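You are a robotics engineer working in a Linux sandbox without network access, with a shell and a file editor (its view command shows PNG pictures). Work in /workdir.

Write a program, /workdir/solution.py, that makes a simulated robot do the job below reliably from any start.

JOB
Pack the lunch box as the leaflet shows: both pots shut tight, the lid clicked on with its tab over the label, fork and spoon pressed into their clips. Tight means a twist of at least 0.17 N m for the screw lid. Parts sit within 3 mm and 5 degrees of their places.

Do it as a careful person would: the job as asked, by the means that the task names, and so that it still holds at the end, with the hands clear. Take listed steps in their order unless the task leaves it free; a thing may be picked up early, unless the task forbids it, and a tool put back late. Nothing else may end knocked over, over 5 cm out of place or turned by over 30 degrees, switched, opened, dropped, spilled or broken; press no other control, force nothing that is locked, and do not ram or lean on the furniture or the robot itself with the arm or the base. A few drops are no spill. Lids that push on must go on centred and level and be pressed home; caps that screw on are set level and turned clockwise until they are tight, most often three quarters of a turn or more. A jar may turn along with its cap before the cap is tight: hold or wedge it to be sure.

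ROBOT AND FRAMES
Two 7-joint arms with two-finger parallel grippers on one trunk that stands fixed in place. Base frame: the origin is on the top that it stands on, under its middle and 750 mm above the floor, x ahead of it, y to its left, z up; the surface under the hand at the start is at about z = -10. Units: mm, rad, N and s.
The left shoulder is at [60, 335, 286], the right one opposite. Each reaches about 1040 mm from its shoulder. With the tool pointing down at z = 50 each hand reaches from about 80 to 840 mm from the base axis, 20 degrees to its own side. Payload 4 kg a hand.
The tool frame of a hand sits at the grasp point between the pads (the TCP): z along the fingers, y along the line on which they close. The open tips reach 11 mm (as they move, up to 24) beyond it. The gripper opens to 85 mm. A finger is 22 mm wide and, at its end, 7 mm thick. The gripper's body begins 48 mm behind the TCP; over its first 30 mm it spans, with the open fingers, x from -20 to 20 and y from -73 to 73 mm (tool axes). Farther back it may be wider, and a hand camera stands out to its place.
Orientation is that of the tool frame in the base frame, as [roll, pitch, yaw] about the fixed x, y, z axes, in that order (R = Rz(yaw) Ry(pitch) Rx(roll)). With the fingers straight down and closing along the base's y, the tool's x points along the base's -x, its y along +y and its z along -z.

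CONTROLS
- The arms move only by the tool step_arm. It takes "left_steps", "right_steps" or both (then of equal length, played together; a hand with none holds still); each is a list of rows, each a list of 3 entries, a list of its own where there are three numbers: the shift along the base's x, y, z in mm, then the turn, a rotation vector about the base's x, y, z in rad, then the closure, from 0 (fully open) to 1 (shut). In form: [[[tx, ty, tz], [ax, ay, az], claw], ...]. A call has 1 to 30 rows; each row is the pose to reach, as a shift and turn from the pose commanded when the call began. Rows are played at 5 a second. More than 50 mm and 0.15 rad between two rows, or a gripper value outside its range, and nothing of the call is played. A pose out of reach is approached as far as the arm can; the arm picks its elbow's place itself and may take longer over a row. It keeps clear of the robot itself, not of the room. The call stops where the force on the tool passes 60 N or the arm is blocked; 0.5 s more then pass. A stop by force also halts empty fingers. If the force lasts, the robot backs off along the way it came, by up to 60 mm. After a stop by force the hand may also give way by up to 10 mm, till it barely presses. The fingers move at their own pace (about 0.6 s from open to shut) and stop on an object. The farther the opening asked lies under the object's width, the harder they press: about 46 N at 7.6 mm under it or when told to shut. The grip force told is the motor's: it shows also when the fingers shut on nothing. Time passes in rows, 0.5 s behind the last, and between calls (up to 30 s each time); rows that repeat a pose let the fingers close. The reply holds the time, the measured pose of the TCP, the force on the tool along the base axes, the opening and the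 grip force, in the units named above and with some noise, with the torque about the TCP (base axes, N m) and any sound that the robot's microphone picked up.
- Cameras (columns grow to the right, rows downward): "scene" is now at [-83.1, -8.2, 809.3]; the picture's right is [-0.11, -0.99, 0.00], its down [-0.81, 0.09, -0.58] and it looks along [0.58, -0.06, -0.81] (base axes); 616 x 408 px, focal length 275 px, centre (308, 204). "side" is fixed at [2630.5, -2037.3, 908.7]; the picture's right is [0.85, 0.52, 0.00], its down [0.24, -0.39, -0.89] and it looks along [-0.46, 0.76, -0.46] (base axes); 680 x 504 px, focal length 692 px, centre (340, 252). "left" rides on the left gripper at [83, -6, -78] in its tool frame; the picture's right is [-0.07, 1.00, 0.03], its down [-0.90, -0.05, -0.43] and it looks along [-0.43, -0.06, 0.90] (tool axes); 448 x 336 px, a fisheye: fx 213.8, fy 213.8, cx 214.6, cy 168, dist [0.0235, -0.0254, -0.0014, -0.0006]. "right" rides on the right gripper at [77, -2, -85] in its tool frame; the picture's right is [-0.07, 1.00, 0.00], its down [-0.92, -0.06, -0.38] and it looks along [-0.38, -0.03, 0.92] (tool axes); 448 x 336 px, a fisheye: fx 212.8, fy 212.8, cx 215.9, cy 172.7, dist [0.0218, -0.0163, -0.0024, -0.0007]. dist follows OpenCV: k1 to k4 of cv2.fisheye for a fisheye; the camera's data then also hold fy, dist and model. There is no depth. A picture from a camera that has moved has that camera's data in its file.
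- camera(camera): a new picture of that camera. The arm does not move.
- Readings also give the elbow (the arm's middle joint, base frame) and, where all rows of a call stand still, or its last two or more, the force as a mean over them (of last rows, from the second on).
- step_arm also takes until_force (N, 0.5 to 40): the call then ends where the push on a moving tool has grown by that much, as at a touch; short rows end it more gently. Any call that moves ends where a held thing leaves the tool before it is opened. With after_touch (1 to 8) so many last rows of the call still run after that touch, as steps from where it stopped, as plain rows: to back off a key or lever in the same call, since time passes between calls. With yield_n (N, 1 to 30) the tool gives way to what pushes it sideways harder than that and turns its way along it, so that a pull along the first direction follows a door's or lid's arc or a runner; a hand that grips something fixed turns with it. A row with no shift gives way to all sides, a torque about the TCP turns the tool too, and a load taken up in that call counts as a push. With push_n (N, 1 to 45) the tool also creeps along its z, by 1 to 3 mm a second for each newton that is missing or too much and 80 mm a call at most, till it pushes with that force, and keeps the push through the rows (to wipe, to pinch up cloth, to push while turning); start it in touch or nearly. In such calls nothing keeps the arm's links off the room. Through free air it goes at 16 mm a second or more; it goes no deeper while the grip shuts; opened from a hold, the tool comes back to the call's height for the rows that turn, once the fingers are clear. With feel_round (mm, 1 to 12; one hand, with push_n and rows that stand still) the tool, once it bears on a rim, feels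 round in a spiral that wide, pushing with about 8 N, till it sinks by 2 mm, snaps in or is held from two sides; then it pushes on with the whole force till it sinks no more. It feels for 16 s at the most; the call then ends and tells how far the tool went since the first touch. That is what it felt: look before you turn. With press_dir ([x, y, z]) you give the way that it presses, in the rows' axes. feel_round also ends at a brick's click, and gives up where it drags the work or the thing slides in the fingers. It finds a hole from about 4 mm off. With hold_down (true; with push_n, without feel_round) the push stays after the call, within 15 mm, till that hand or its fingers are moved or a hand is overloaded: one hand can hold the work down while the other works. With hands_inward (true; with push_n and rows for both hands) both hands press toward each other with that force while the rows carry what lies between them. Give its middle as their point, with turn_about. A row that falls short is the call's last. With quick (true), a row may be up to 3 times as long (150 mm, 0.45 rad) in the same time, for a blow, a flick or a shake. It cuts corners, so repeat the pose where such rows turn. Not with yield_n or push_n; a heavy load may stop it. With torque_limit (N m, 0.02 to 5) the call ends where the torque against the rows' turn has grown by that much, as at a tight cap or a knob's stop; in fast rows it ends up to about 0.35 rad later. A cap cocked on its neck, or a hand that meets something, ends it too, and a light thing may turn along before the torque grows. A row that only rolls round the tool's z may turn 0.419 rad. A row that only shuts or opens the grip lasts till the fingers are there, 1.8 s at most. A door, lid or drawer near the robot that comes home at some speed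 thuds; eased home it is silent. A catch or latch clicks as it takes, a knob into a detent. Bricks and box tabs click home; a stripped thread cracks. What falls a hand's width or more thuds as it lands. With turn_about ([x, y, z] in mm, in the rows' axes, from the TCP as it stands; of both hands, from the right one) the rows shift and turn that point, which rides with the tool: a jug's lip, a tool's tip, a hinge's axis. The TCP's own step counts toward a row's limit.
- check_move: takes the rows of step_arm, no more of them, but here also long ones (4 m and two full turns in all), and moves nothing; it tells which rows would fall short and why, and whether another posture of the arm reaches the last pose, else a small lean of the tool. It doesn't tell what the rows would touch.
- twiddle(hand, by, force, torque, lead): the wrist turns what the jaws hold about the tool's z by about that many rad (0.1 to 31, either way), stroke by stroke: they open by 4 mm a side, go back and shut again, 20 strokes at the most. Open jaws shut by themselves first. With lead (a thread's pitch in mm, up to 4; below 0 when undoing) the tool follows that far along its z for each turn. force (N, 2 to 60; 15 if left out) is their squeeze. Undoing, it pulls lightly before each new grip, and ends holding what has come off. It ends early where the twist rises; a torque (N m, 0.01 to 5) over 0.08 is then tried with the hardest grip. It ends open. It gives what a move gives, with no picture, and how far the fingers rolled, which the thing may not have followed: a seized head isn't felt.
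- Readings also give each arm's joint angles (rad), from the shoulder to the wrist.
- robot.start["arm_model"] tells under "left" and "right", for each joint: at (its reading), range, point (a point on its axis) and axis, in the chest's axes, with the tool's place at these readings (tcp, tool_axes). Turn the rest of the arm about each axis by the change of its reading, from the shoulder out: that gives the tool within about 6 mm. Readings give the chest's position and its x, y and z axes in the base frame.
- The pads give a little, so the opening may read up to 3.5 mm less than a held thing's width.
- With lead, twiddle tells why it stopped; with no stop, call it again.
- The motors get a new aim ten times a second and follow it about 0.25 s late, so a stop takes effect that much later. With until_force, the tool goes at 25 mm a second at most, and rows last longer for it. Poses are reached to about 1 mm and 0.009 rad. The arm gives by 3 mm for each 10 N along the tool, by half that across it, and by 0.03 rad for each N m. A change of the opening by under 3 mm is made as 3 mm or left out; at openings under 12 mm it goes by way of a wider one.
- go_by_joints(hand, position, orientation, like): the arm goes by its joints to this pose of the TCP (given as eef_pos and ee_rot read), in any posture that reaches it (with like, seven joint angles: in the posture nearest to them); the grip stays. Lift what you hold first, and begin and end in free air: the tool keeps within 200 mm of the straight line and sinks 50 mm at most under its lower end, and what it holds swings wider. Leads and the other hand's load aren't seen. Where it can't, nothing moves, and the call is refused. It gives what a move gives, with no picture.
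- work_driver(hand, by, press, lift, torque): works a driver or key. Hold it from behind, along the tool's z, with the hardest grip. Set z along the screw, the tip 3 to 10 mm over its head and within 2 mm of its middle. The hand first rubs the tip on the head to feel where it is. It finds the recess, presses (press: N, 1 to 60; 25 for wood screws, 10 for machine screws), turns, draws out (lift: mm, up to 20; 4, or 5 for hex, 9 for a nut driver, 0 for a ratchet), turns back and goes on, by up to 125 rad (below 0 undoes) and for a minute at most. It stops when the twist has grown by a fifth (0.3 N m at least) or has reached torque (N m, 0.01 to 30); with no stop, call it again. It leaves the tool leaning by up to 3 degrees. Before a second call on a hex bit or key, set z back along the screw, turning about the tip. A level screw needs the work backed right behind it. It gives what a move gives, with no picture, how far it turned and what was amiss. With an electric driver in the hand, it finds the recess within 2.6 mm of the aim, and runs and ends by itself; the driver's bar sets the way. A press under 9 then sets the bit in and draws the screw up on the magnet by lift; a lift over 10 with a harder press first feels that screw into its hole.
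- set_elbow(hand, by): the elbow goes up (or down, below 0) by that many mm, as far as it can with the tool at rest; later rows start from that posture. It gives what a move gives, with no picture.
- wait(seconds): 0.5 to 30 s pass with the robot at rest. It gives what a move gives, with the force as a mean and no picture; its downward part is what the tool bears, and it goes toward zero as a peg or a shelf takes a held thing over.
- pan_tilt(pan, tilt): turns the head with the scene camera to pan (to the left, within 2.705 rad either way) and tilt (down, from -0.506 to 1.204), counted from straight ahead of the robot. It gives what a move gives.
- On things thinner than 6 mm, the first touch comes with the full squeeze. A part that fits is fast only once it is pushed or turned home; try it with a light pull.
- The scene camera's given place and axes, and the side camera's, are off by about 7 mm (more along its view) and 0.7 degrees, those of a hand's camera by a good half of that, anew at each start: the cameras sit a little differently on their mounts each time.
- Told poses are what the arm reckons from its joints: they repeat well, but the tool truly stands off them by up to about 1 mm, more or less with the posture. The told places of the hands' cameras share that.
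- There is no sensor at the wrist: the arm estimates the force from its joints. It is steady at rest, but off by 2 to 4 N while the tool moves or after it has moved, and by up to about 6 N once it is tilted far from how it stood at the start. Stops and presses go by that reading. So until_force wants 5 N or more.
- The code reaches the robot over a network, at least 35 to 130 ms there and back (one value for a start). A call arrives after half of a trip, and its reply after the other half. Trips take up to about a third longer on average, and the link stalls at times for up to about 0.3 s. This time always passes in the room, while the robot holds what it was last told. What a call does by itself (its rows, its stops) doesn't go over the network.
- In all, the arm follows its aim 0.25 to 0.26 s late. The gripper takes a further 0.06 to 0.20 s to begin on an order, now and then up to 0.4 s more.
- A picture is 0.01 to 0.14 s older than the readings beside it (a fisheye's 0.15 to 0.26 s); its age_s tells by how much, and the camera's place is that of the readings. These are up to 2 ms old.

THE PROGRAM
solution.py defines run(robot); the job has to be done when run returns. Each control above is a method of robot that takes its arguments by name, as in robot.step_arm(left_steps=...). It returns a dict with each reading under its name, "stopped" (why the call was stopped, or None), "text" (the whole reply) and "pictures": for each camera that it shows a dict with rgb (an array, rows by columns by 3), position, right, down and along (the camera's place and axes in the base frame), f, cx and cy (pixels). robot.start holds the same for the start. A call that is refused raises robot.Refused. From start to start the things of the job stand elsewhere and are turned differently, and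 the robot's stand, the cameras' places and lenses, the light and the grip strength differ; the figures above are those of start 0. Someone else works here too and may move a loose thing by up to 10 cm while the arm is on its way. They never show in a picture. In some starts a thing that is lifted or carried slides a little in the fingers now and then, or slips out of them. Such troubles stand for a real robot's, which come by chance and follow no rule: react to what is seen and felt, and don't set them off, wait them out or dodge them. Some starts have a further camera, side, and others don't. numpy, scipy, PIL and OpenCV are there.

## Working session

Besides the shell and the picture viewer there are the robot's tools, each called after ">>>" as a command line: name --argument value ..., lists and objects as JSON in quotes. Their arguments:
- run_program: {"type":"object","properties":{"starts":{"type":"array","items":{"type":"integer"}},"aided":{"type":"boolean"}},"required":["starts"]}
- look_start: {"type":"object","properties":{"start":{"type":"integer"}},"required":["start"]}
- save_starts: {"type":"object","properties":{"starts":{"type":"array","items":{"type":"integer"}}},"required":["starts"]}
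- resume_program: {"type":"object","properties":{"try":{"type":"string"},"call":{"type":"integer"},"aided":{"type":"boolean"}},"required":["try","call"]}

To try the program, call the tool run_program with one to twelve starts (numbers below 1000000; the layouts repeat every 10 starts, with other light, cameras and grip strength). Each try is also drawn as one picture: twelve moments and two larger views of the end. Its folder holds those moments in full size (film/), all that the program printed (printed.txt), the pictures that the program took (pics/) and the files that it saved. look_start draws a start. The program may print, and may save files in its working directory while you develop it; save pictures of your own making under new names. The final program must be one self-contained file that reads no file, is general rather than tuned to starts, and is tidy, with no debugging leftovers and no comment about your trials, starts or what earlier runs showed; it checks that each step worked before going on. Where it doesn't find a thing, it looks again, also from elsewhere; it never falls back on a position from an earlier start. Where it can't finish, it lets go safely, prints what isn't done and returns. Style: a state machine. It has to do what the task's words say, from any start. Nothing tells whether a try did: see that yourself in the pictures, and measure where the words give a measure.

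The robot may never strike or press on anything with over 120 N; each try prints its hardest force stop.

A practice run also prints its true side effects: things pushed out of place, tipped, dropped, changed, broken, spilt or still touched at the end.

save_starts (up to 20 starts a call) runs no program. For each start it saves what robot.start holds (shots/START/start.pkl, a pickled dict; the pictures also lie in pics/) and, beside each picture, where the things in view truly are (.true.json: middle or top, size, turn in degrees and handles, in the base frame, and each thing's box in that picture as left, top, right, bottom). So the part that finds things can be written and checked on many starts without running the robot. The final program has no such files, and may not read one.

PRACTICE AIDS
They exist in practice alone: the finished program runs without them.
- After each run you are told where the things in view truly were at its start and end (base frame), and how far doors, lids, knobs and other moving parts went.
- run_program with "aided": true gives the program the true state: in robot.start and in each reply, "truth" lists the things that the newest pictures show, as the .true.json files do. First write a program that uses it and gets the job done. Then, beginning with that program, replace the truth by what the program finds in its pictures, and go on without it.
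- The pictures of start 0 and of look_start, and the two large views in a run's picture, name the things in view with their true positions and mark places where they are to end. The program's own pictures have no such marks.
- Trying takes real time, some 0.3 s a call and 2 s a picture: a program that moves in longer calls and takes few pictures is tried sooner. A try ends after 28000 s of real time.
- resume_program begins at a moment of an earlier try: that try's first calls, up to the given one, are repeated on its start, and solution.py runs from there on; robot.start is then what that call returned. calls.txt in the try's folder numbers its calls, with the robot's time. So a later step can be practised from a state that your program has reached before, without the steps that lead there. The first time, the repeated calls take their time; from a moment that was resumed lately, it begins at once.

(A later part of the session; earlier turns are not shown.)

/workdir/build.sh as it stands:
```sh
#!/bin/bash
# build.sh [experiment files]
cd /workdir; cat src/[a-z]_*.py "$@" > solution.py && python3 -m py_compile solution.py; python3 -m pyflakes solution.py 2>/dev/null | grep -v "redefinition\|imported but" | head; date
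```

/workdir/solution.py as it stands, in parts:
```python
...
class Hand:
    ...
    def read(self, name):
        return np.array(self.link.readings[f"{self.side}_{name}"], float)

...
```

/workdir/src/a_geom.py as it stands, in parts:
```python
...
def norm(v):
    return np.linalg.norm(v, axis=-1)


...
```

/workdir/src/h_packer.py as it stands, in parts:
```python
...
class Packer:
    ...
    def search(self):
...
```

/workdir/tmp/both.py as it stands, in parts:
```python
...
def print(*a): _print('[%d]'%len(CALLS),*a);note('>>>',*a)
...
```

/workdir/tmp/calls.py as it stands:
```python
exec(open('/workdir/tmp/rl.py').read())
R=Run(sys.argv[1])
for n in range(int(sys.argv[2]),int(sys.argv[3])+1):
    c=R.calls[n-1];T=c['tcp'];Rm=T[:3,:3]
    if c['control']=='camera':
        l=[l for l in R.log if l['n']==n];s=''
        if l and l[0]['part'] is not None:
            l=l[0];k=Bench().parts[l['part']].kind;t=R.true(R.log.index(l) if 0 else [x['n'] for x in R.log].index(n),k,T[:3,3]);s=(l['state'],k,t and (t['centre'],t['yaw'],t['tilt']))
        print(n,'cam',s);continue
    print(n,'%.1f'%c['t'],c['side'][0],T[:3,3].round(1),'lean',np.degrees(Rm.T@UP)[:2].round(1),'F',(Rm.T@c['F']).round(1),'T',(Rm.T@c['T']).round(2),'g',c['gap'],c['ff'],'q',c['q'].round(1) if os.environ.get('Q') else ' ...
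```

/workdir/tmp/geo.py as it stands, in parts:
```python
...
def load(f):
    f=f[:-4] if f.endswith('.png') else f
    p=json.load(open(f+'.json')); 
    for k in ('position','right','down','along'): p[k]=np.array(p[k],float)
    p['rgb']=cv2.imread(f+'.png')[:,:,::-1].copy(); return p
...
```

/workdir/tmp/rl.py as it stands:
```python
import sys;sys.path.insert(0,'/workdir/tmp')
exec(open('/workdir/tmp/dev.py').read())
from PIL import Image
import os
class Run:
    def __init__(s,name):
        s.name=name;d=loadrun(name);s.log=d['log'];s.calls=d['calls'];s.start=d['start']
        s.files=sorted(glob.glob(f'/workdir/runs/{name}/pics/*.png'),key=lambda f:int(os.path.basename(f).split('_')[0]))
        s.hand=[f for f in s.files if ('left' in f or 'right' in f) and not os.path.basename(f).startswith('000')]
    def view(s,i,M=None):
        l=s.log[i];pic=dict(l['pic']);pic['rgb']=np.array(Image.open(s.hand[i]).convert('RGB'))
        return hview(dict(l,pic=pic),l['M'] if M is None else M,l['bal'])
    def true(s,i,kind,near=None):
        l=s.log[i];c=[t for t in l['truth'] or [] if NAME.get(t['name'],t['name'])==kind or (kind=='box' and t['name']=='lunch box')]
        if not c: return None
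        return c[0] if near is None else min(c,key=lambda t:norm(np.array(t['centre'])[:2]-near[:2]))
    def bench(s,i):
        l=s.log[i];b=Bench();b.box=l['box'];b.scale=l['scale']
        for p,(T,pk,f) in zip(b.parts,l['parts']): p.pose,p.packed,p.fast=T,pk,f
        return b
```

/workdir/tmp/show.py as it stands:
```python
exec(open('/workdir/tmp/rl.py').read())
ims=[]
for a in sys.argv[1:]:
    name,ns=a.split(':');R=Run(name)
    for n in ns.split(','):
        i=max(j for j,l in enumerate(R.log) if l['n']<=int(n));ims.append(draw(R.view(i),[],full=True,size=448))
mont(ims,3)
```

View /workdir/runs/041_start209/film.png

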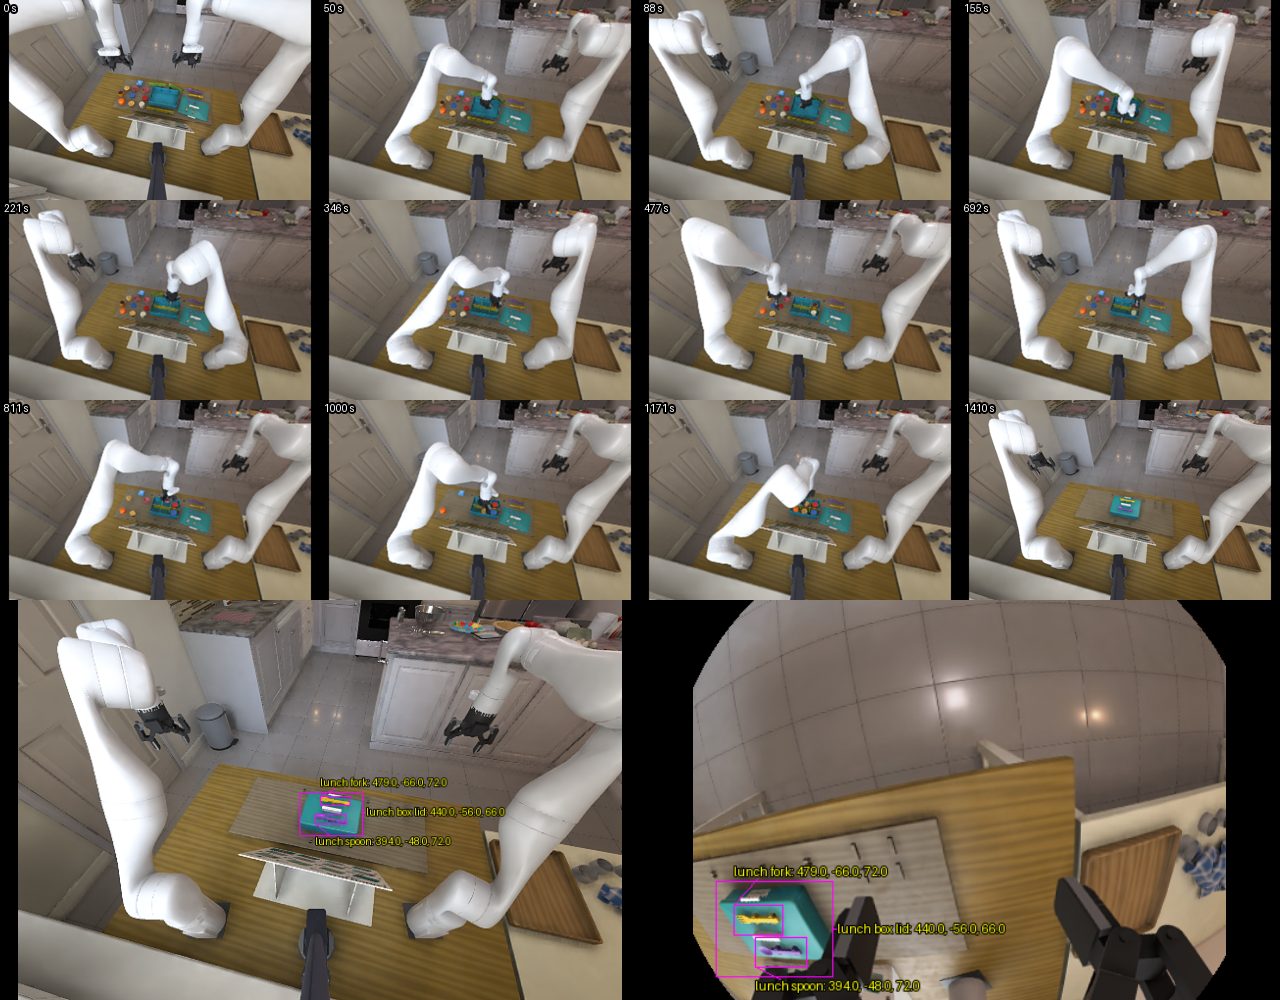

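```bash
cd /workdir && python3 tmp/calls.py 041_start201 179 187; python3 tmp/calls.py 041_start202 100 145; sed -n 1,16p runs/041_start202/trace.txt | cut -c1-220
```

```text
179 cam ('locate', 'raisin pot', None)
180 309.6 r [183.6  85.   72.8] lean [0.  0.1] F [ 0.3 -0.5 -2.2] T [ 0.01 -0.09 -0.09] g 59.2 0.2 q  n 5  
181 310.3 r [183.4  85.1  73.2] lean [-0.2 -0.4] F [-0.7 -0.  -1.5] T [ 0.18  0.11 -0.11] g 59.2 0.1 q  n 1  
182 311.1 r [183.3  84.3  73.5] lean [0.1 0.1] F [-0.4 -1.2 -1.6] T [-0.03  0.16  0.1 ] g 59.2 0.1 q  n 1  
183 311.9 r [182.2  84.5  72.3] lean [0.  0.1] F [ 0.1 -0.4 -1.9] T [ 0.08 -0.06 -0.06] g 59.2 0.0 q  n 1  
184 313.4 r [182.9  84.9  61.2] lean [0.  0.1] F [ 0.4 -1.3 -3.5] T [-0.2  -0.1  -0.24] g 59.2 0.3 q  n 8 6 row 5 (right hand): the force on the tool changed 
185 314.6 r [183.3  84.9  61.2] lean [-0.   0.2] F [ 0.1 -1.3 -2.6] T [-0.32 -0.05 -0.27] g 59.2 0.7 q  n 10 6 row 3 (right hand): the force on the tool changed 
186 315.6 r [182.7  84.8  73. ] lean [0.1 0.1] F [-0.6 -0.9 -1.5] T [-0.19  0.14  0.19] g 59.2 0.1 q  n 2  
187 317.0 r [182.5  84.6 118. ] lean [ 0.1 -0. ] F [-0.5  0.  -1.6] T [-0.03 -0.03  0.02] g 59.2 0.0 q  n 4  
100 208.5 r [ 599.1 -195.1   78.1] lean [ 0.1 -0.2] F [-0.7 -0.7  1.7] T [-0.24  0.11  0.03] g 16.8 0.1 q  n 1  
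101 209.3 r [ 600.7 -195.3   77.5] lean [-0.1  0.3] F [-0.2 -0.8  0.8] T [-0.23  0.01  0.06] g 16.8 0.1 q  n 1  
102 210.2 r [ 599.2 -195.2   76.9] lean [-0.1  0.3] F [ 1.7 -2.2  1.2] T [-0.43 -0.33  0.05] g 16.8 0.0 q  n 1  
103 212.4 r [ 600.  -196.1   47.5] lean [-0.4 -0.3] F [-0.5 -1.6  0.1] T [-0.4  -0.04 -0.23] g 16.8 0.1 q  n 8 6  
104 cam ('grasp', 'short divider', None)
105 213.7 r [ 599.9 -195.1   46.8] lean [ 0.1 -0.1] F [ 0.4 -2.6  0.9] T [-0.54 -0.13 -0.16] g 16.8 0.0 q  n 1  
106 215.3 r [ 600.1 -194.8   48. ] lean [ 0.1 -0.1] F [ 0.  -2.3  1.6] T [-0.49 -0.08 -0.05] g 2.8 34.5 q  n 3  
107 cam ('grasp', 'short divider', None)
108 217.7 r [ 600.1 -194.7  109.6] lean [ 0.1 -0.1] F [-0.9 -0.5  2.7] T [0.   0.09 0.06] g 2.8 34.6 q  n 6  
109 220.3 r [ 487.2 -146.9  108.7] lean [ 0.4 -0. ] F [ 2.  -0.4  1.1] T [-0.04 -0.38 -0.17] g 2.8 34.1 q  n 10  
110 cam ('carry', 'short divider', None)
111 222.0 r [ 487.9 -147.   109.7] lean [ 0.  -0.1] F [ 1.2 -0.8  1.6] T [-0.13 -0.23 -0.03] g 2.8 34.1 q  n 2  
112 222.8 r [ 486.8 -145.8  105.4] lean [-0.1 -0.1] F [-0.5 -1.   1.1] T [-0.04  0.05 -0.12] g 2.8 34.1 q  n 1  
113 223.6 r [ 488.2 -147.2  106.9] lean [-0.1 -0.1] F [-0.6 -1.   1.2] T [-0.13  0.04 -0.05] g 2.8 34.0 q  n 1  
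114 224.4 r [ 487.2 -145.8  105.6] lean [0.5 0. ] F [0.8 0.6 2. ] T [ 0.05 -0.07 -0.1 ] g 2.8 34.8 q  n 1  
115 225.4 r [ 487.8 -147.   103.3] lean [ 0.  -0.1] F [ 0.7 -0.1  1.8] T [ 0.01 -0.04 -0.21] g 2.8 34.2 q  n 2  
116 226.2 r [ 487.7 -147.   103.4] lean [ 0.  -0.1] F [ 0.7 -0.1  1.8] T [ 0.01 -0.03 -0.2 ] g 2.8 34.6 q  n 1  
117 227.9 r [ 487.4 -146.8   97.2] lean [-0.1 -0.1] F [ 0.5 -0.7  0.7] T [-0.02 -0.15 -0.19] g 2.8 34.1 q  n 29 5.5 row 5 (right hand): the force on the tool changed 
118 230.3 r [ 487.5 -146.6   86. ] lean [-0.4  0. ] F [ 0.6 -1.4  0.2] T [-0.2  -0.52 -0.27] g 2.8 35.0 q  n 26 5.5 row 9 (right hand): the force on the tool changed 
119 231.6 r [ 487.6 -146.7   85.8] lean [-0.4 -0.4] F [ 1.6 -1.7  0.3] T [-0.23 -0.67 -0.18] g 2.8 34.2 q  n 20 5.5 row 3 (right hand): the force on the tool changed 
120 232.7 r [ 486.7 -146.9   88.5] lean [ 0.6 -0.2] F [ 1.8 -0.5  3.9] T [ 0.02 -0.41 -0.18] g 2.8 34.4 q  n 2  
121 233.7 r [ 487.9 -145.6   89. ] lean [ 0.2 -0.3] F [ 1.7 -1.   0.4] T [-0.03 -0.34 -0.12] g 2.8 34.2 q  n 2  
122 234.5 r [ 487.6 -145.3   89.5] lean [-0.4  0.2] F [ 1.3 -1.   1.6] T [-0.01 -0.31 -0.13] g 2.8 34.6 q  n 1  
123 235.3 r [ 487.6 -145.1   89.1] lean [-0.4 -0.2] F [ 0.8 -0.3  1.4] T [ 0.03 -0.27 -0.21] g 2.8 34.5 q  n 1  
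124 236.2 r [ 487.6 -145.8   88.9] lean [ 0.2 -0.3] F [ 1.7 -0.8  1.6] T [ 0.09 -0.34 -0.11] g 2.8 34.7 q  n 1  
125 237.6 r [ 487.7 -145.9   86.6] lean [-0.2 -0.2] F [ 1.7 -1.1  0.9] T [-0.12 -0.5  -0.22] g 2.8 34.5 q  n 22 5.5 row 4 (right hand): the force on the tool changed 
126 238.8 r [ 487.5 -145.9   86.7] lean [-0.1 -0.2] F [ 1.2 -0.9  0.7] T [-0.08 -0.49 -0.21] g 2.8 34.1 q  n 20 5.5 row 3 (right hand): the force on the tool changed 
127 239.8 r [ 487.1 -146.    90.2] lean [ 0.3 -0.2] F [ 0.7 -0.4  3.4] T [-0.09 -0.21 -0.12] g 2.8 34.4 q  n 2  
128 240.8 r [ 487.7 -147.2   90.8] lean [ 0.4 -0.2] F [ 0.7 -2.4  2.2] T [-0.29 -0.23 -0.08] g 2.8 34.1 q  n 2  
129 241.7 r [ 487.4 -148.3   90.7] lean [-0.2  0.2] F [ 0.9 -2.3  1.9] T [-0.29 -0.24 -0.04] g 2.8 35.0 q  n 1  
130 242.5 r [ 487.5 -147.4   90.5] lean [-0.1 -0.2] F [ 2.2 -0.1  1.8] T [-0.06 -0.4  -0.15] g 2.8 35.2 q  n 1  
131 244.2 r [ 487.2 -147.3   85.2] lean [-0.4 -0.3] F [ 1.8 -1.5  1.1] T [-0.29 -0.53 -0.13] g 2.8 34.0 q  n 22 5.5 row 5 (right hand): the force on the tool changed 
132 245.5 r [ 487.6 -147.1   84.9] lean [-0.5 -0.2] F [ 1.3 -0.5 -0.5] T [-0.06 -0.51 -0.07] g 2.8 34.8 q  n 20 5.5 row 3 (right hand): the force on the tool changed 
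133 246.5 r [ 487.2 -147.2   87.7] lean [ 0.5 -0.1] F [ 0.8 -0.5  4.7] T [-0.09 -0.17 -0.03] g 2.8 34.7 q  n 2  
134 247.5 r [ 487.5 -144.7   89.2] lean [-0.  -0.1] F [0.1 0.3 2.2] T [-0.12 -0.06  0.03] g 2.8 34.3 q  n 2  
135 249.3 r [ 487.8 -144.6   82.9] lean [-0.8 -0.1] F [ 1.6 -0.5  0.9] T [-0.05 -0.39 -0.07] g 2.8 34.4 q  n 22 5.5 row 6 (right hand): the force on the tool changed 
136 250.6 r [ 487.8 -144.6   82.6] lean [-0.8  0. ] F [ 1.8 -1.1 -0.5] T [-0.11 -0.53 -0.12] g 2.8 34.5 q  n 19 5.5 row 3 (right hand): the force on the tool changed 
137 251.6 r [ 487.  -144.8   85.8] lean [0.2 0.1] F [ 2.2 -0.4  3.4] T [-0.16 -0.43 -0.01] g 2.8 34.1 q  n 2  
138 252.6 r [ 488.5 -148.4   86.4] lean [ 0.1 -0.3] F [0.4 0.1 3.8] T [-0.17 -0.21  0.03] g 2.8 34.4 q  n 2  
139 253.5 r [ 487.2 -148.4   86.3] lean [-0.2 -0.1] F [ 0.3 -1.1  2. ] T [-0.18 -0.29  0.04] g 2.8 34.6 q  n 1  
140 254.4 r [ 487.3 -148.6   86.3] lean [-0.2 -0.1] F [-0.  -0.9  1.7] T [-0.27 -0.12 -0.01] g 2.8 34.5 q  n 1  
141 255.2 r [ 488.5 -148.6   86.7] lean [ 0.  -0.1] F [-0.7 -0.3  1.2] T [-0.15 -0.05 -0.04] g 2.8 34.4 q  n 1  
142 256.5 r [ 488.1 -148.8   86.3] lean [-0. -0.] F [-0.5 -0.4  2. ] T [-0.25 -0.26 -0.03] g 2.8 34.8 q  n 20 5.5 row 3 (right hand): the force on the tool changed 
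143 257.5 r [ 488.3 -148.5   90.6] lean [ 0.3 -0.1] F [ 1.  -1.   2.2] T [-0.39 -0.2   0.11] g 2.8 34.6 q  n 2  
144 258.7 r [ 487.7 -148.9   98.6] lean [ 0.3 -0.1] F [ 1.9 -1.2  1.1] T [-0.31 -0.4  -0.01] g 2.8 33.8 q  n 3  
145 263.2 r [ 600.6 -194.5   59.9] lean [-0.1 -0.1] F [-0.4 -1.9  0.6] T [-0.47  0.17 -0.02] g 2.8 34.5 q  n 19  
   4   16.6 find_box left 
  21   53.1    touch left 6.86
  40   90.7    touch right 6.16
  41   92.2 calibrate m 95 95 95 95 [ 465.35 -113.38    2.64] 1.0124330071663485 [(array([-1.52,  3.48, -4.06, -0.76,  0.1 ,  0.17]), array([0.94, 1.01, 1.06])), (array([ 2.83, -2.78, -2.48,  0.24,  0.07,  0.26]), array(
  44   96.3 find_label right 
  62  133.9 take_stock []
  62  133.9 == LOCATE long divider
  67  157.1 locate left m 97 5 97  gap 85.1 0.0 w -0.2
  72  163.7 grasp left m 96  gap 2.8 34.9 w -0.2
  75  167.9    in hand 0.94 [ 0.   0.4  1.4  0.  -1.8  0.2] 0.96 [ 0.8  0.2  1.3  0.  -0.4 -0. ]  gap 2.8
  76  169.6 carry left m 94 95 100 100
  82  181.1    met at 0.1 [-0. -0.]
  84  183.1 seat -> RELEASE d [-0.42  0.76 -0.05] push 12.2 w -0.7 yaw 180
  93  196.1 check left m 91 96 lon[-0.3 -0.2]0.2 
  93  196.1 == LOCATE short divider
  98  205.6 locate right m 99 3 99  gap 85.1 0.1 w -1.4
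```

```bash
cd /workdir && cat > tmp/fs.py <<'E'
import pickle,glob,sys,numpy as np,re
for r in sorted(glob.glob('runs/03[3-6]_*')+glob.glob('runs/04*_*')):
    try: L=pickle.load(open(r+'/log.pkl','rb'))
    except Exception: continue
    C=L['calls'];n=f=d=0;ex=[]
    for i,c in enumerate(C[:-2]):
        if 'until_force' in c['opts']:
            first='until_force' not in C[i-1]['opts'] or not C[i-1]['stopped']
            n+=first
            if c['stopped'] and 'force' in c['stopped'] and 'until_force' in C[i+1]['opts']:
                mv=np.linalg.norm((C[i+1]['tcp']-c['tcp'])[:3,3])
                if mv>3: f+=1
                elif C[i+1]['stopped']: d+=1;ex.append(int(re.search(r'row (\d+)',C[i+1]['stopped']).group(1)))
    print(r[5:],'lowers',n,'false',f,'double',d,np.bincount(ex))
E
python3 tmp/fs.py
```

```text
033_start64 lowers 52 false 0 double 19 [ 0  0  0 13  6]
033_start65 lowers 60 false 0 double 21 [ 0  0  0 10 11]
033_start66 lowers 13 false 1 double 12 [0 0 0 5 7]
034_start67 lowers 69 false 1 double 23 [ 0  0  0 11 12]
034_start68 lowers 72 false 0 double 45 [ 0  0  0 34 11]
034_start69 lowers 16 false 0 double 6 [0 0 0 6]
035_start70 lowers 55 false 0 double 22 [ 0  0  0 10 12]
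035_start71 lowers 31 false 0 double 17 [ 0  0  0 14  3]
035_start72 lowers 58 false 0 double 25 [ 0  0  0 16  9]
035_start73 lowers 58 false 1 double 23 [ 0  0  0 14  8  1]
035_start74 lowers 55 false 1 double 22 [ 0  0  0 10 12]
035_start75 lowers 71 false 0 double 27 [ 0  0  0 11 13  3]
035_start76 lowers 53 false 1 double 21 [ 0  0  0 13  8]
035_start77 lowers 55 false 0 double 21 [ 0  0  0  9 12]
036_start78 lowers 54 false 0 double 21 [ 0  0  0 13  8]
036_start79 lowers 54 false 2 double 20 [ 0  0  0 10 10]
036_start80 lowers 40 false 1 double 26 [ 0  0  0 10 15  1]
036_start81 lowers 55 false 0 double 23 [ 0  0  0 12 11]
036_start82 lowers 55 false 1 double 21 [ 0  0  0 10 11]
036_start83 lowers 66 false 0 double 29 [ 0  0  0 17 12]
036_start84 lowers 57 false 0 double 25 [ 0  0  0 13 12]
036_start85 lowers 64 false 1 double 25 [ 0  0  0  6 18  1]
036_start86 lowers 54 false 1 double 21 [ 0  0  0 13  8]
036_start87 lowers 55 false 0 double 21 [ 0  0  1  8 12]
040_start80 lowers 5 false 0 double 3 [0 0 0 1 2]
041_start200 lowers 56 false 1 double 24 [ 0  0  1 13 10]
041_start201 lowers 56 false 0 double 24 [ 0  0  0 14 10]
041_start202 lowers 63 false 1 double 26 [ 0  0  0 17  9]
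041_start203 lowers 58 false 0 double 26 [ 0  0  0 13 13]
041_start204 lowers 60 false 1 double 29 [ 0  0  0 13 14  2]
041_start205 lowers 53 false 0 double 21 [ 0  0  0 10 10  1]
041_start206 lowers 57 false 0 double 24 [ 0  0  0 13 11]
041_start207 lowers 56 false 0 double 24 [ 0  0  0 12 12]
041_start209 lowers 58 false 0 double 21 [ 0  0  0 12  9]
```

```bash
cd /workdir && python3 tmp/calls.py 041_start201 215 226;  python3 tmp/calls.py 041_start202 190 202; python3 tmp/show.py 041_start202:107,110,175,190
```

```text
215 cam ('locate', 'raisin pot', None)
216 392.3 r [217.7  68.6  72.6] lean [ 0.  -0.5] F [-0.3 -0.3 -1.3] T [-0.01 -0.05 -0.06] g 59.2 0.1 q  n 5  
217 393.1 r [217.7  68.6  73.6] lean [ 0.3 -0.1] F [-0.3 -0.2 -2.2] T [-0.05  0.14 -0.03] g 59.2 0.0 q  n 1  
218 393.8 r [216.7  68.5  72.4] lean [-0.3  0.2] F [-0.6 -0.3 -2.2] T [-0.02 -0.02 -0.07] g 59.2 0.0 q  n 1  
219 394.6 r [216.7  68.6  73.4] lean [0.3 0. ] F [-0.3 -0.7 -1.9] T [-0.08 -0.1  -0.04] g 59.2 0.0 q  n 1  
220 396.8 r [217.6  67.8  41. ] lean [-0.3  0.2] F [-0.4 -1.2 -1.8] T [-0.37  0.03 -0.15] g 59.2 0.1 q  n 8 6  
221 cam ('grasp', 'raisin pot', None)
222 398.0 r [217.6  67.9  42.4] lean [ 0.2 -0.1] F [-0.7 -2.  -1.4] T [-0.39 -0.19 -0.05] g 59.2 0.2 q  n 1  
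223 398.9 r [216.6  69.4  41.1] lean [-0.2  0.1] F [-0.2 -1.1 -1.6] T [-0.3   0.07 -0.08] g 59.2 0.0 q  n 1  
224 399.6 r [217.4  67.5  41. ] lean [ 0.3 -0.1] F [ 0.3 -0.5 -1.6] T [ 0.1  -0.2  -0.07] g 59.2 0.1 q  n 1  
225 401.0 r [217.4  67.5  41. ] lean [ 0.3 -0.1] F [-0.2 -0.2 -2.2] T [ 0.11 -0.12 -0.07] g 44.8 4.0 q  n 3  
226 cam ('grasp', 'raisin pot', None)
190 cam ('carry', 'short divider', None)
191 347.5 r [ 490.5 -148.6  109.4] lean [ 0.  -0.1] F [ 2.  -0.2  0.5] T [ 0.04 -0.35 -0.01] g 2.8 35.0 q  n 2  
192 348.4 r [ 490.7 -149.4  104.7] lean [ 0.  -0.1] F [ 0.8 -0.8  1.4] T [-0.24 -0.19 -0.06] g 2.8 34.5 q  n 1  
193 349.2 r [ 490.8 -149.   105.8] lean [-0.4 -0.6] F [ 0.7 -1.3  1.1] T [-0.33 -0.14 -0.09] g 2.8 34.4 q  n 1  
194 350.0 r [ 490.9 -147.9  105.5] lean [ 0.1 -0.1] F [1.  0.7 2.5] T [-0.01 -0.18 -0.04] g 2.8 34.7 q  n 1  
195 351.0 r [ 489.7 -149.   102.5] lean [ 0.  -0.1] F [0.7 0.4 0.9] T [-0.06 -0.14 -0.13] g 2.8 34.2 q  n 2  
196 351.9 r [ 490.9 -148.8  102.8] lean [-0.5 -0.1] F [ 1.3 -0.5 -0. ] T [-0.16 -0.19 -0.05] g 2.8 34.7 q  n 1  
197 352.7 r [ 490.8 -148.8  102.5] lean [ 0.1 -0.6] F [0.3 0.5 0.3] T [-0.02 -0.03 -0.01] g 2.8 34.7 q  n 1  
198 353.5 r [ 491.1 -148.4  102.6] lean [0.1 0. ] F [-0.2  0.4  0.7] T [-0.05  0.14 -0.02] g 2.8 34.8 q  n 1  
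199 360.1 r [ 490.5 -148.8   51.3] lean [-0.2 -0.1] F [0.3 0.1 0.1] T [-0.   -0.17  0.02] g 2.8 34.4 q  n 29 5.5 row 29 (right hand): the force on the tool change 
200 361.4 r [ 490.9 -148.6   51.4] lean [-0.2 -0.1] F [ 0.7 -0.3  0.8] T [-0.06 -0.24 -0.03] g 2.8 35.2 q  n 3 5.5 row 3 (right hand): the force on the tool changed 
201 362.4 r [ 490.4 -148.7   51.2] lean [-0.1 -0.3] F [ 1.7  0.5 -7.1] T [ 0.02  0.08 -0.07] g 2.8 34.5 q  n 2  
202 363.2 r [ 490.4 -148.7   51.2] lean [-0.1 -0.3] F [ 1.2  0.6 -8.8] T [ 0.04  0.11 -0.06] g 2.8 34.8 q  n 1  
```

```bash
cd /workdir && ./build.sh && cat > tmp/unused.py <<'E'
import ast,collections,re
src=open('solution.py').read();t=ast.parse(src)
use=collections.Counter()
for n in ast.walk(t):
    if isinstance(n,ast.Name) and isinstance(n.ctx,ast.Load): use[n.id]+=1
    if isinstance(n,ast.Attribute) and isinstance(n.ctx,ast.Load): use[n.attr]+=1
for n in ast.walk(t):
    if isinstance(n,(ast.FunctionDef,ast.ClassDef)) and not use[n.name] and not use[n.name.upper()]: print('def',n.name)
    if isinstance(n,(ast.Import,ast.ImportFrom)):
        for a in n.names:
            if not use[a.asname or a.name]: print('import',a.name)
    if isinstance(n,ast.Attribute) and isinstance(n.ctx,ast.Store) and not use[n.attr]: print('attr',n.attr)
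    if isinstance(n,ast.Name) and isinstance(n.ctx,ast.Store) and not use[n.id] and n.id!='_': print('name',n.id,n.lineno)
    if isinstance(n,ast.FunctionDef):
        loads={m.id for m in ast.walk(n) if isinstance(m,ast.Name) and isinstance(m.ctx,ast.Load)}
        for m in ast.walk(n):
            if isinstance(m,ast.Name) and isinstance(m.ctx,ast.Store) and m.id not in loads and m.id!='_': print('local',n.name,m.id)
        for a in n.args.args:
            if a.arg not in loads and a.arg!='self': print('arg',n.name,a.arg)
print('long lines',[i+1 for i,l in enumerate(src.split('\n')) if len(l)>120], len(src.split('\n')))
E
python3 tmp/unused.py; grep -n "#" solution.py | grep -v "^.*# ----" | cut -c1-170
```

```text
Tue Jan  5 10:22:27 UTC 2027
local search score
local search score
def __init__
def __init__
def __init__
def __init__
def __init__
def __init__
def __init__
def __init__
def __init__
long lines [] 1905
25:LEVERS = np.array([1, 1, 1, 100, 100, 100])  # weigh the turn of a step against its shift
31:# Geometry. A pose is a 4 x 4 matrix, in mm.
124:# Pictures
127:# Middle and half width of the hue in degrees; the saturations from doubtful to sure.
184:                glare = np.clip(value / np.median(value[self.clear > 0]), 1, 1.6)  # pales a colour
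319:# The parts of the set, as coloured convex bodies at scale 1; the scale is measured.
320:# Each origin lies on the part's underside. The box's x points to the right of
321:# someone who faces the label.
334:PITCH = 4.0  # of the screw lid's thread
365:# period: the turn after which the part looks the same; 0 if it is round.
366:# width: across the fingers; held: their opening on it; shut: the first and the last opening to ask
367:# for a hold; loose: the one to let it go; tips: their height over its underside; offsets: where
368:# along it to take it.
369:# entry: how far it goes into its seat; push: the force in N for that, 0 if it is only set down.
370:# top, spread: where the tips press on it and their opening then; drag: whether it may be dragged;
371:# inside: the opening at which the fingers fill it; soft: whether it gives too easily to be felt.
398:        self.proud, self.play = proud, play  # its height in its seat until it is fastened, and how that varies
399:        self.pose = self.home = self.last = None  # where it is, stood at first, and was before it got lost
402:        self.snaps = 0  # how many had been heard when it was set on its seat
476:# The arms
543:    NEAREST = 245.0  # from shoulder to wrist, with the elbow fully bent
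544:    STIFFNESS = np.array([1, 1, 1, 1, 0.25, 0.25, 0.25]) * 1e6  # of the joints, in N mm / rad
578:        time.sleep(0.35)  # a picture is older than its readings
591:    # Reach
640:    # Moves through the air
726:    # Moves in touch
771:            # Where the work gave way, the arm did not bend as the step had allowed for.
787:# What is known of the board and the things on it
794:    MARGINS = {0: 6.0, 1: 2.0, 3: 2.0, 6: 0.7, 10: 0.2}  # with the cost of each mm by which one is entered
821:    SEEN = 0.42  # the least merit of a fit at which a thing counts as seen
827:        self.rear = None  # the leaflet leans back from behind this y of the box's first place
978:    # Measuring
1086:# Finding a part that has fallen and may lie in any way
1093:# Where the outline does not tell top from bottom: points on fine details, and the sides that show them.
1129:    FOUND, SURE = 0.75, 1.0  # the least rank of a find, and the one that ends the search
1219:        if not HANDLING[self.kind].period:  # colour says little of how a round part lies
1233:    sideways = how._replace(held=3, shut=(0, 0)) if how.soft else how  # a soft wall is pinched flat
1236:    if kind in DETAILS and kind != "clementine":  # also from top to bottom
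1266:# The state machine. Each state is the method of its name and gives the next state.
1297:    MOST_TRIES = 14  # of grasps, nudges and strokes on one part
1298:    TWIST = 0.2  # N m that the screw lid has to withstand
1303:        self.hand, self.part = self.hands[0], None  # those at work
1304:        self.how = self.held = None  # the way the part is handled, and its pose in the tool frame
1305:        self.taken_at = self.target = None  # the poses of the TCP for grasping it and for setting it down
1306:        self.grip_view = self.overview = None  # the views of it as it was grasped, and of the whole board
1321:    # Helpers
1403:    # Getting to know the place
1492:    # Moving a part
1499:            if part is bench.lid and not bench.over_box(part.pose):  # in the hand, it will hide the box
1510:            if part.tries < 2 and bench.refine(part.kind, found, views)[0] < 0.62:  # it may have been knocked over
1555:        stops = (40, 0) if part.how.width > 20 else (0,)  # from right above, a bulky part hides its place
1647:    # Work with the finger tips
1696:        part.packed = after < 3.5  # or else the thread has not taken, and the lid is set on anew
1718:    # Bringing back a part that has gone astray
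1791:        if self.how.soft and self.how is not part.how:  # set down half upright, it rights itself
1874:    # Trouble and the end
1881:            self.part.astray |= self.part.tries > 1  # it may be the wrong way up
```

```bash
cd /workdir && ls tmp | grep -i "leaf\|lf" | head -20; ls tmp | wc -l; du -sh runs; df -h . | tail -1; nproc
```

```text
133
4.9G	runs
/dev/vda        252G  6.8G   75G   9% /
2
```

```bash
cd /workdir && ls tmp/*.png | tr '\n' ' '; ls *.png runs/00[1-3]*/ 2>/dev/null | head -40
```

```text
tmp/m.png tmp/m2.png tmp/ov0.png tmp/ov1.png runs/002_start0/:
calls.txt
film
film.png
log.pkl
pics
printed.txt
solution.py

runs/003_start0/:
calls.txt
film
film.png
log.pkl
pics
printed.txt
solution.py
```

```bash
cd /workdir && ls runs | head -12; ls runs/002_start0/pics | head -30; cat runs/002_start0/calls.txt | head -30 | cut -c1-150
```

```text
002_start0
003_start0
004_start11
004_start12
005_start10
005_start15
005_start3
005_start4
005_start6
005_start7
005_start8
005_start9
000_left.json
000_left.png
000_right.json
000_right.png
000_scene.json
000_scene.png
000_side.json
000_side.png
005_right.json
005_right.png
008_right.json
008_right.png
010_right.json
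010_right.png
012_right.json
012_right.png
014_right.json
014_right.png
017_right.json
017_right.png
019_right.json
019_right.png
021_right.json
021_right.png
023_right.json
023_right.png
026_right.json
026_right.png
028_right.json
028_right.png
1 2.5 s step_arm
2 5.3 s step_arm
3 8.3 s step_arm
4 8.4 s camera
5 10.4 s step_arm
6 10.5 s camera
7 11.7 s step_arm
8 11.8 s camera
9 13.1 s step_arm
10 13.3 s camera
11 15.2 s step_arm
12 15.3 s camera
13 16.6 s step_arm
14 16.6 s camera
15 18.0 s step_arm
16 18.1 s camera
17 20.0 s step_arm
18 20.1 s camera
19 21.3 s step_arm
20 21.4 s camera
21 22.6 s step_arm
22 22.7 s camera
23 24.9 s step_arm
24 25.0 s camera
```

```bash
cd /workdir && python3 - <<'E'
import cv2,glob,numpy as np
fs=sorted(glob.glob('runs/002_start0/pics/0*_right.png'))[1:7]
ims=[cv2.imread(f) for f in fs]
cv2.imwrite('tmp/m.png',np.vstack([np.hstack(ims[:3]),np.hstack(ims[3:6])]))
E
```

```text
(no output)
```

View /workdir/tmp/m.png

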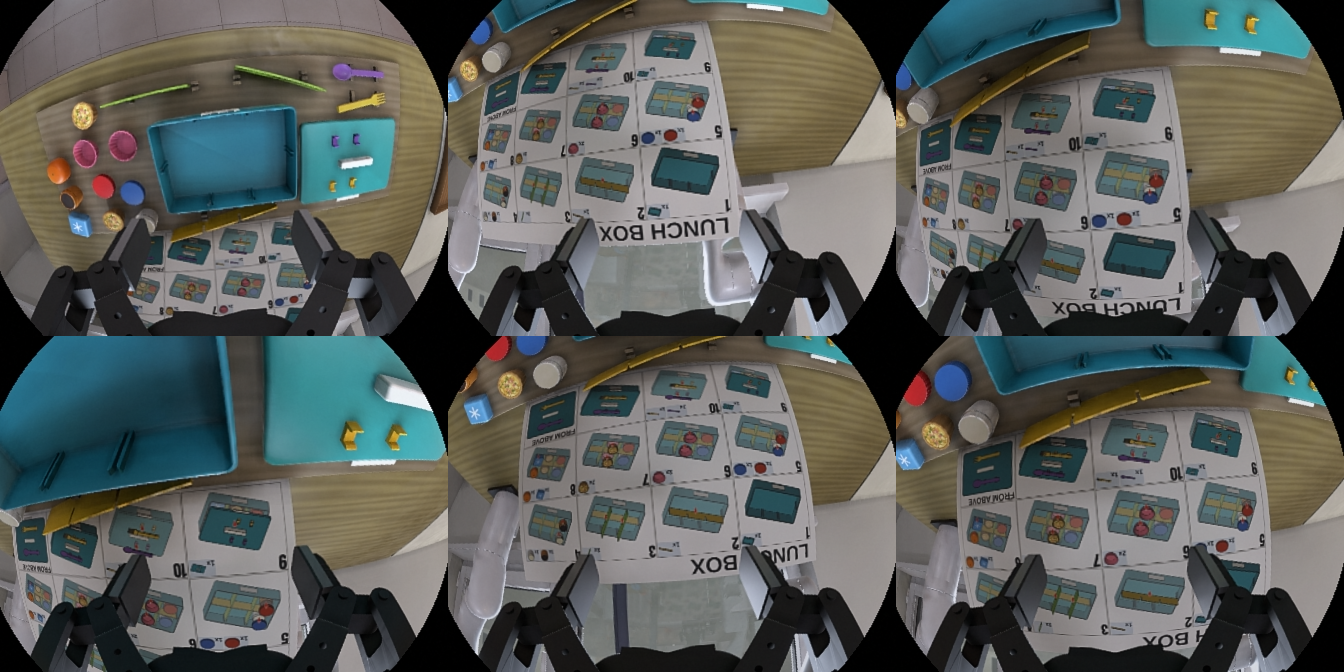

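```bash
cd /workdir && ./build.sh exp/log.py
```

```text
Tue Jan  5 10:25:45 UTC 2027
```

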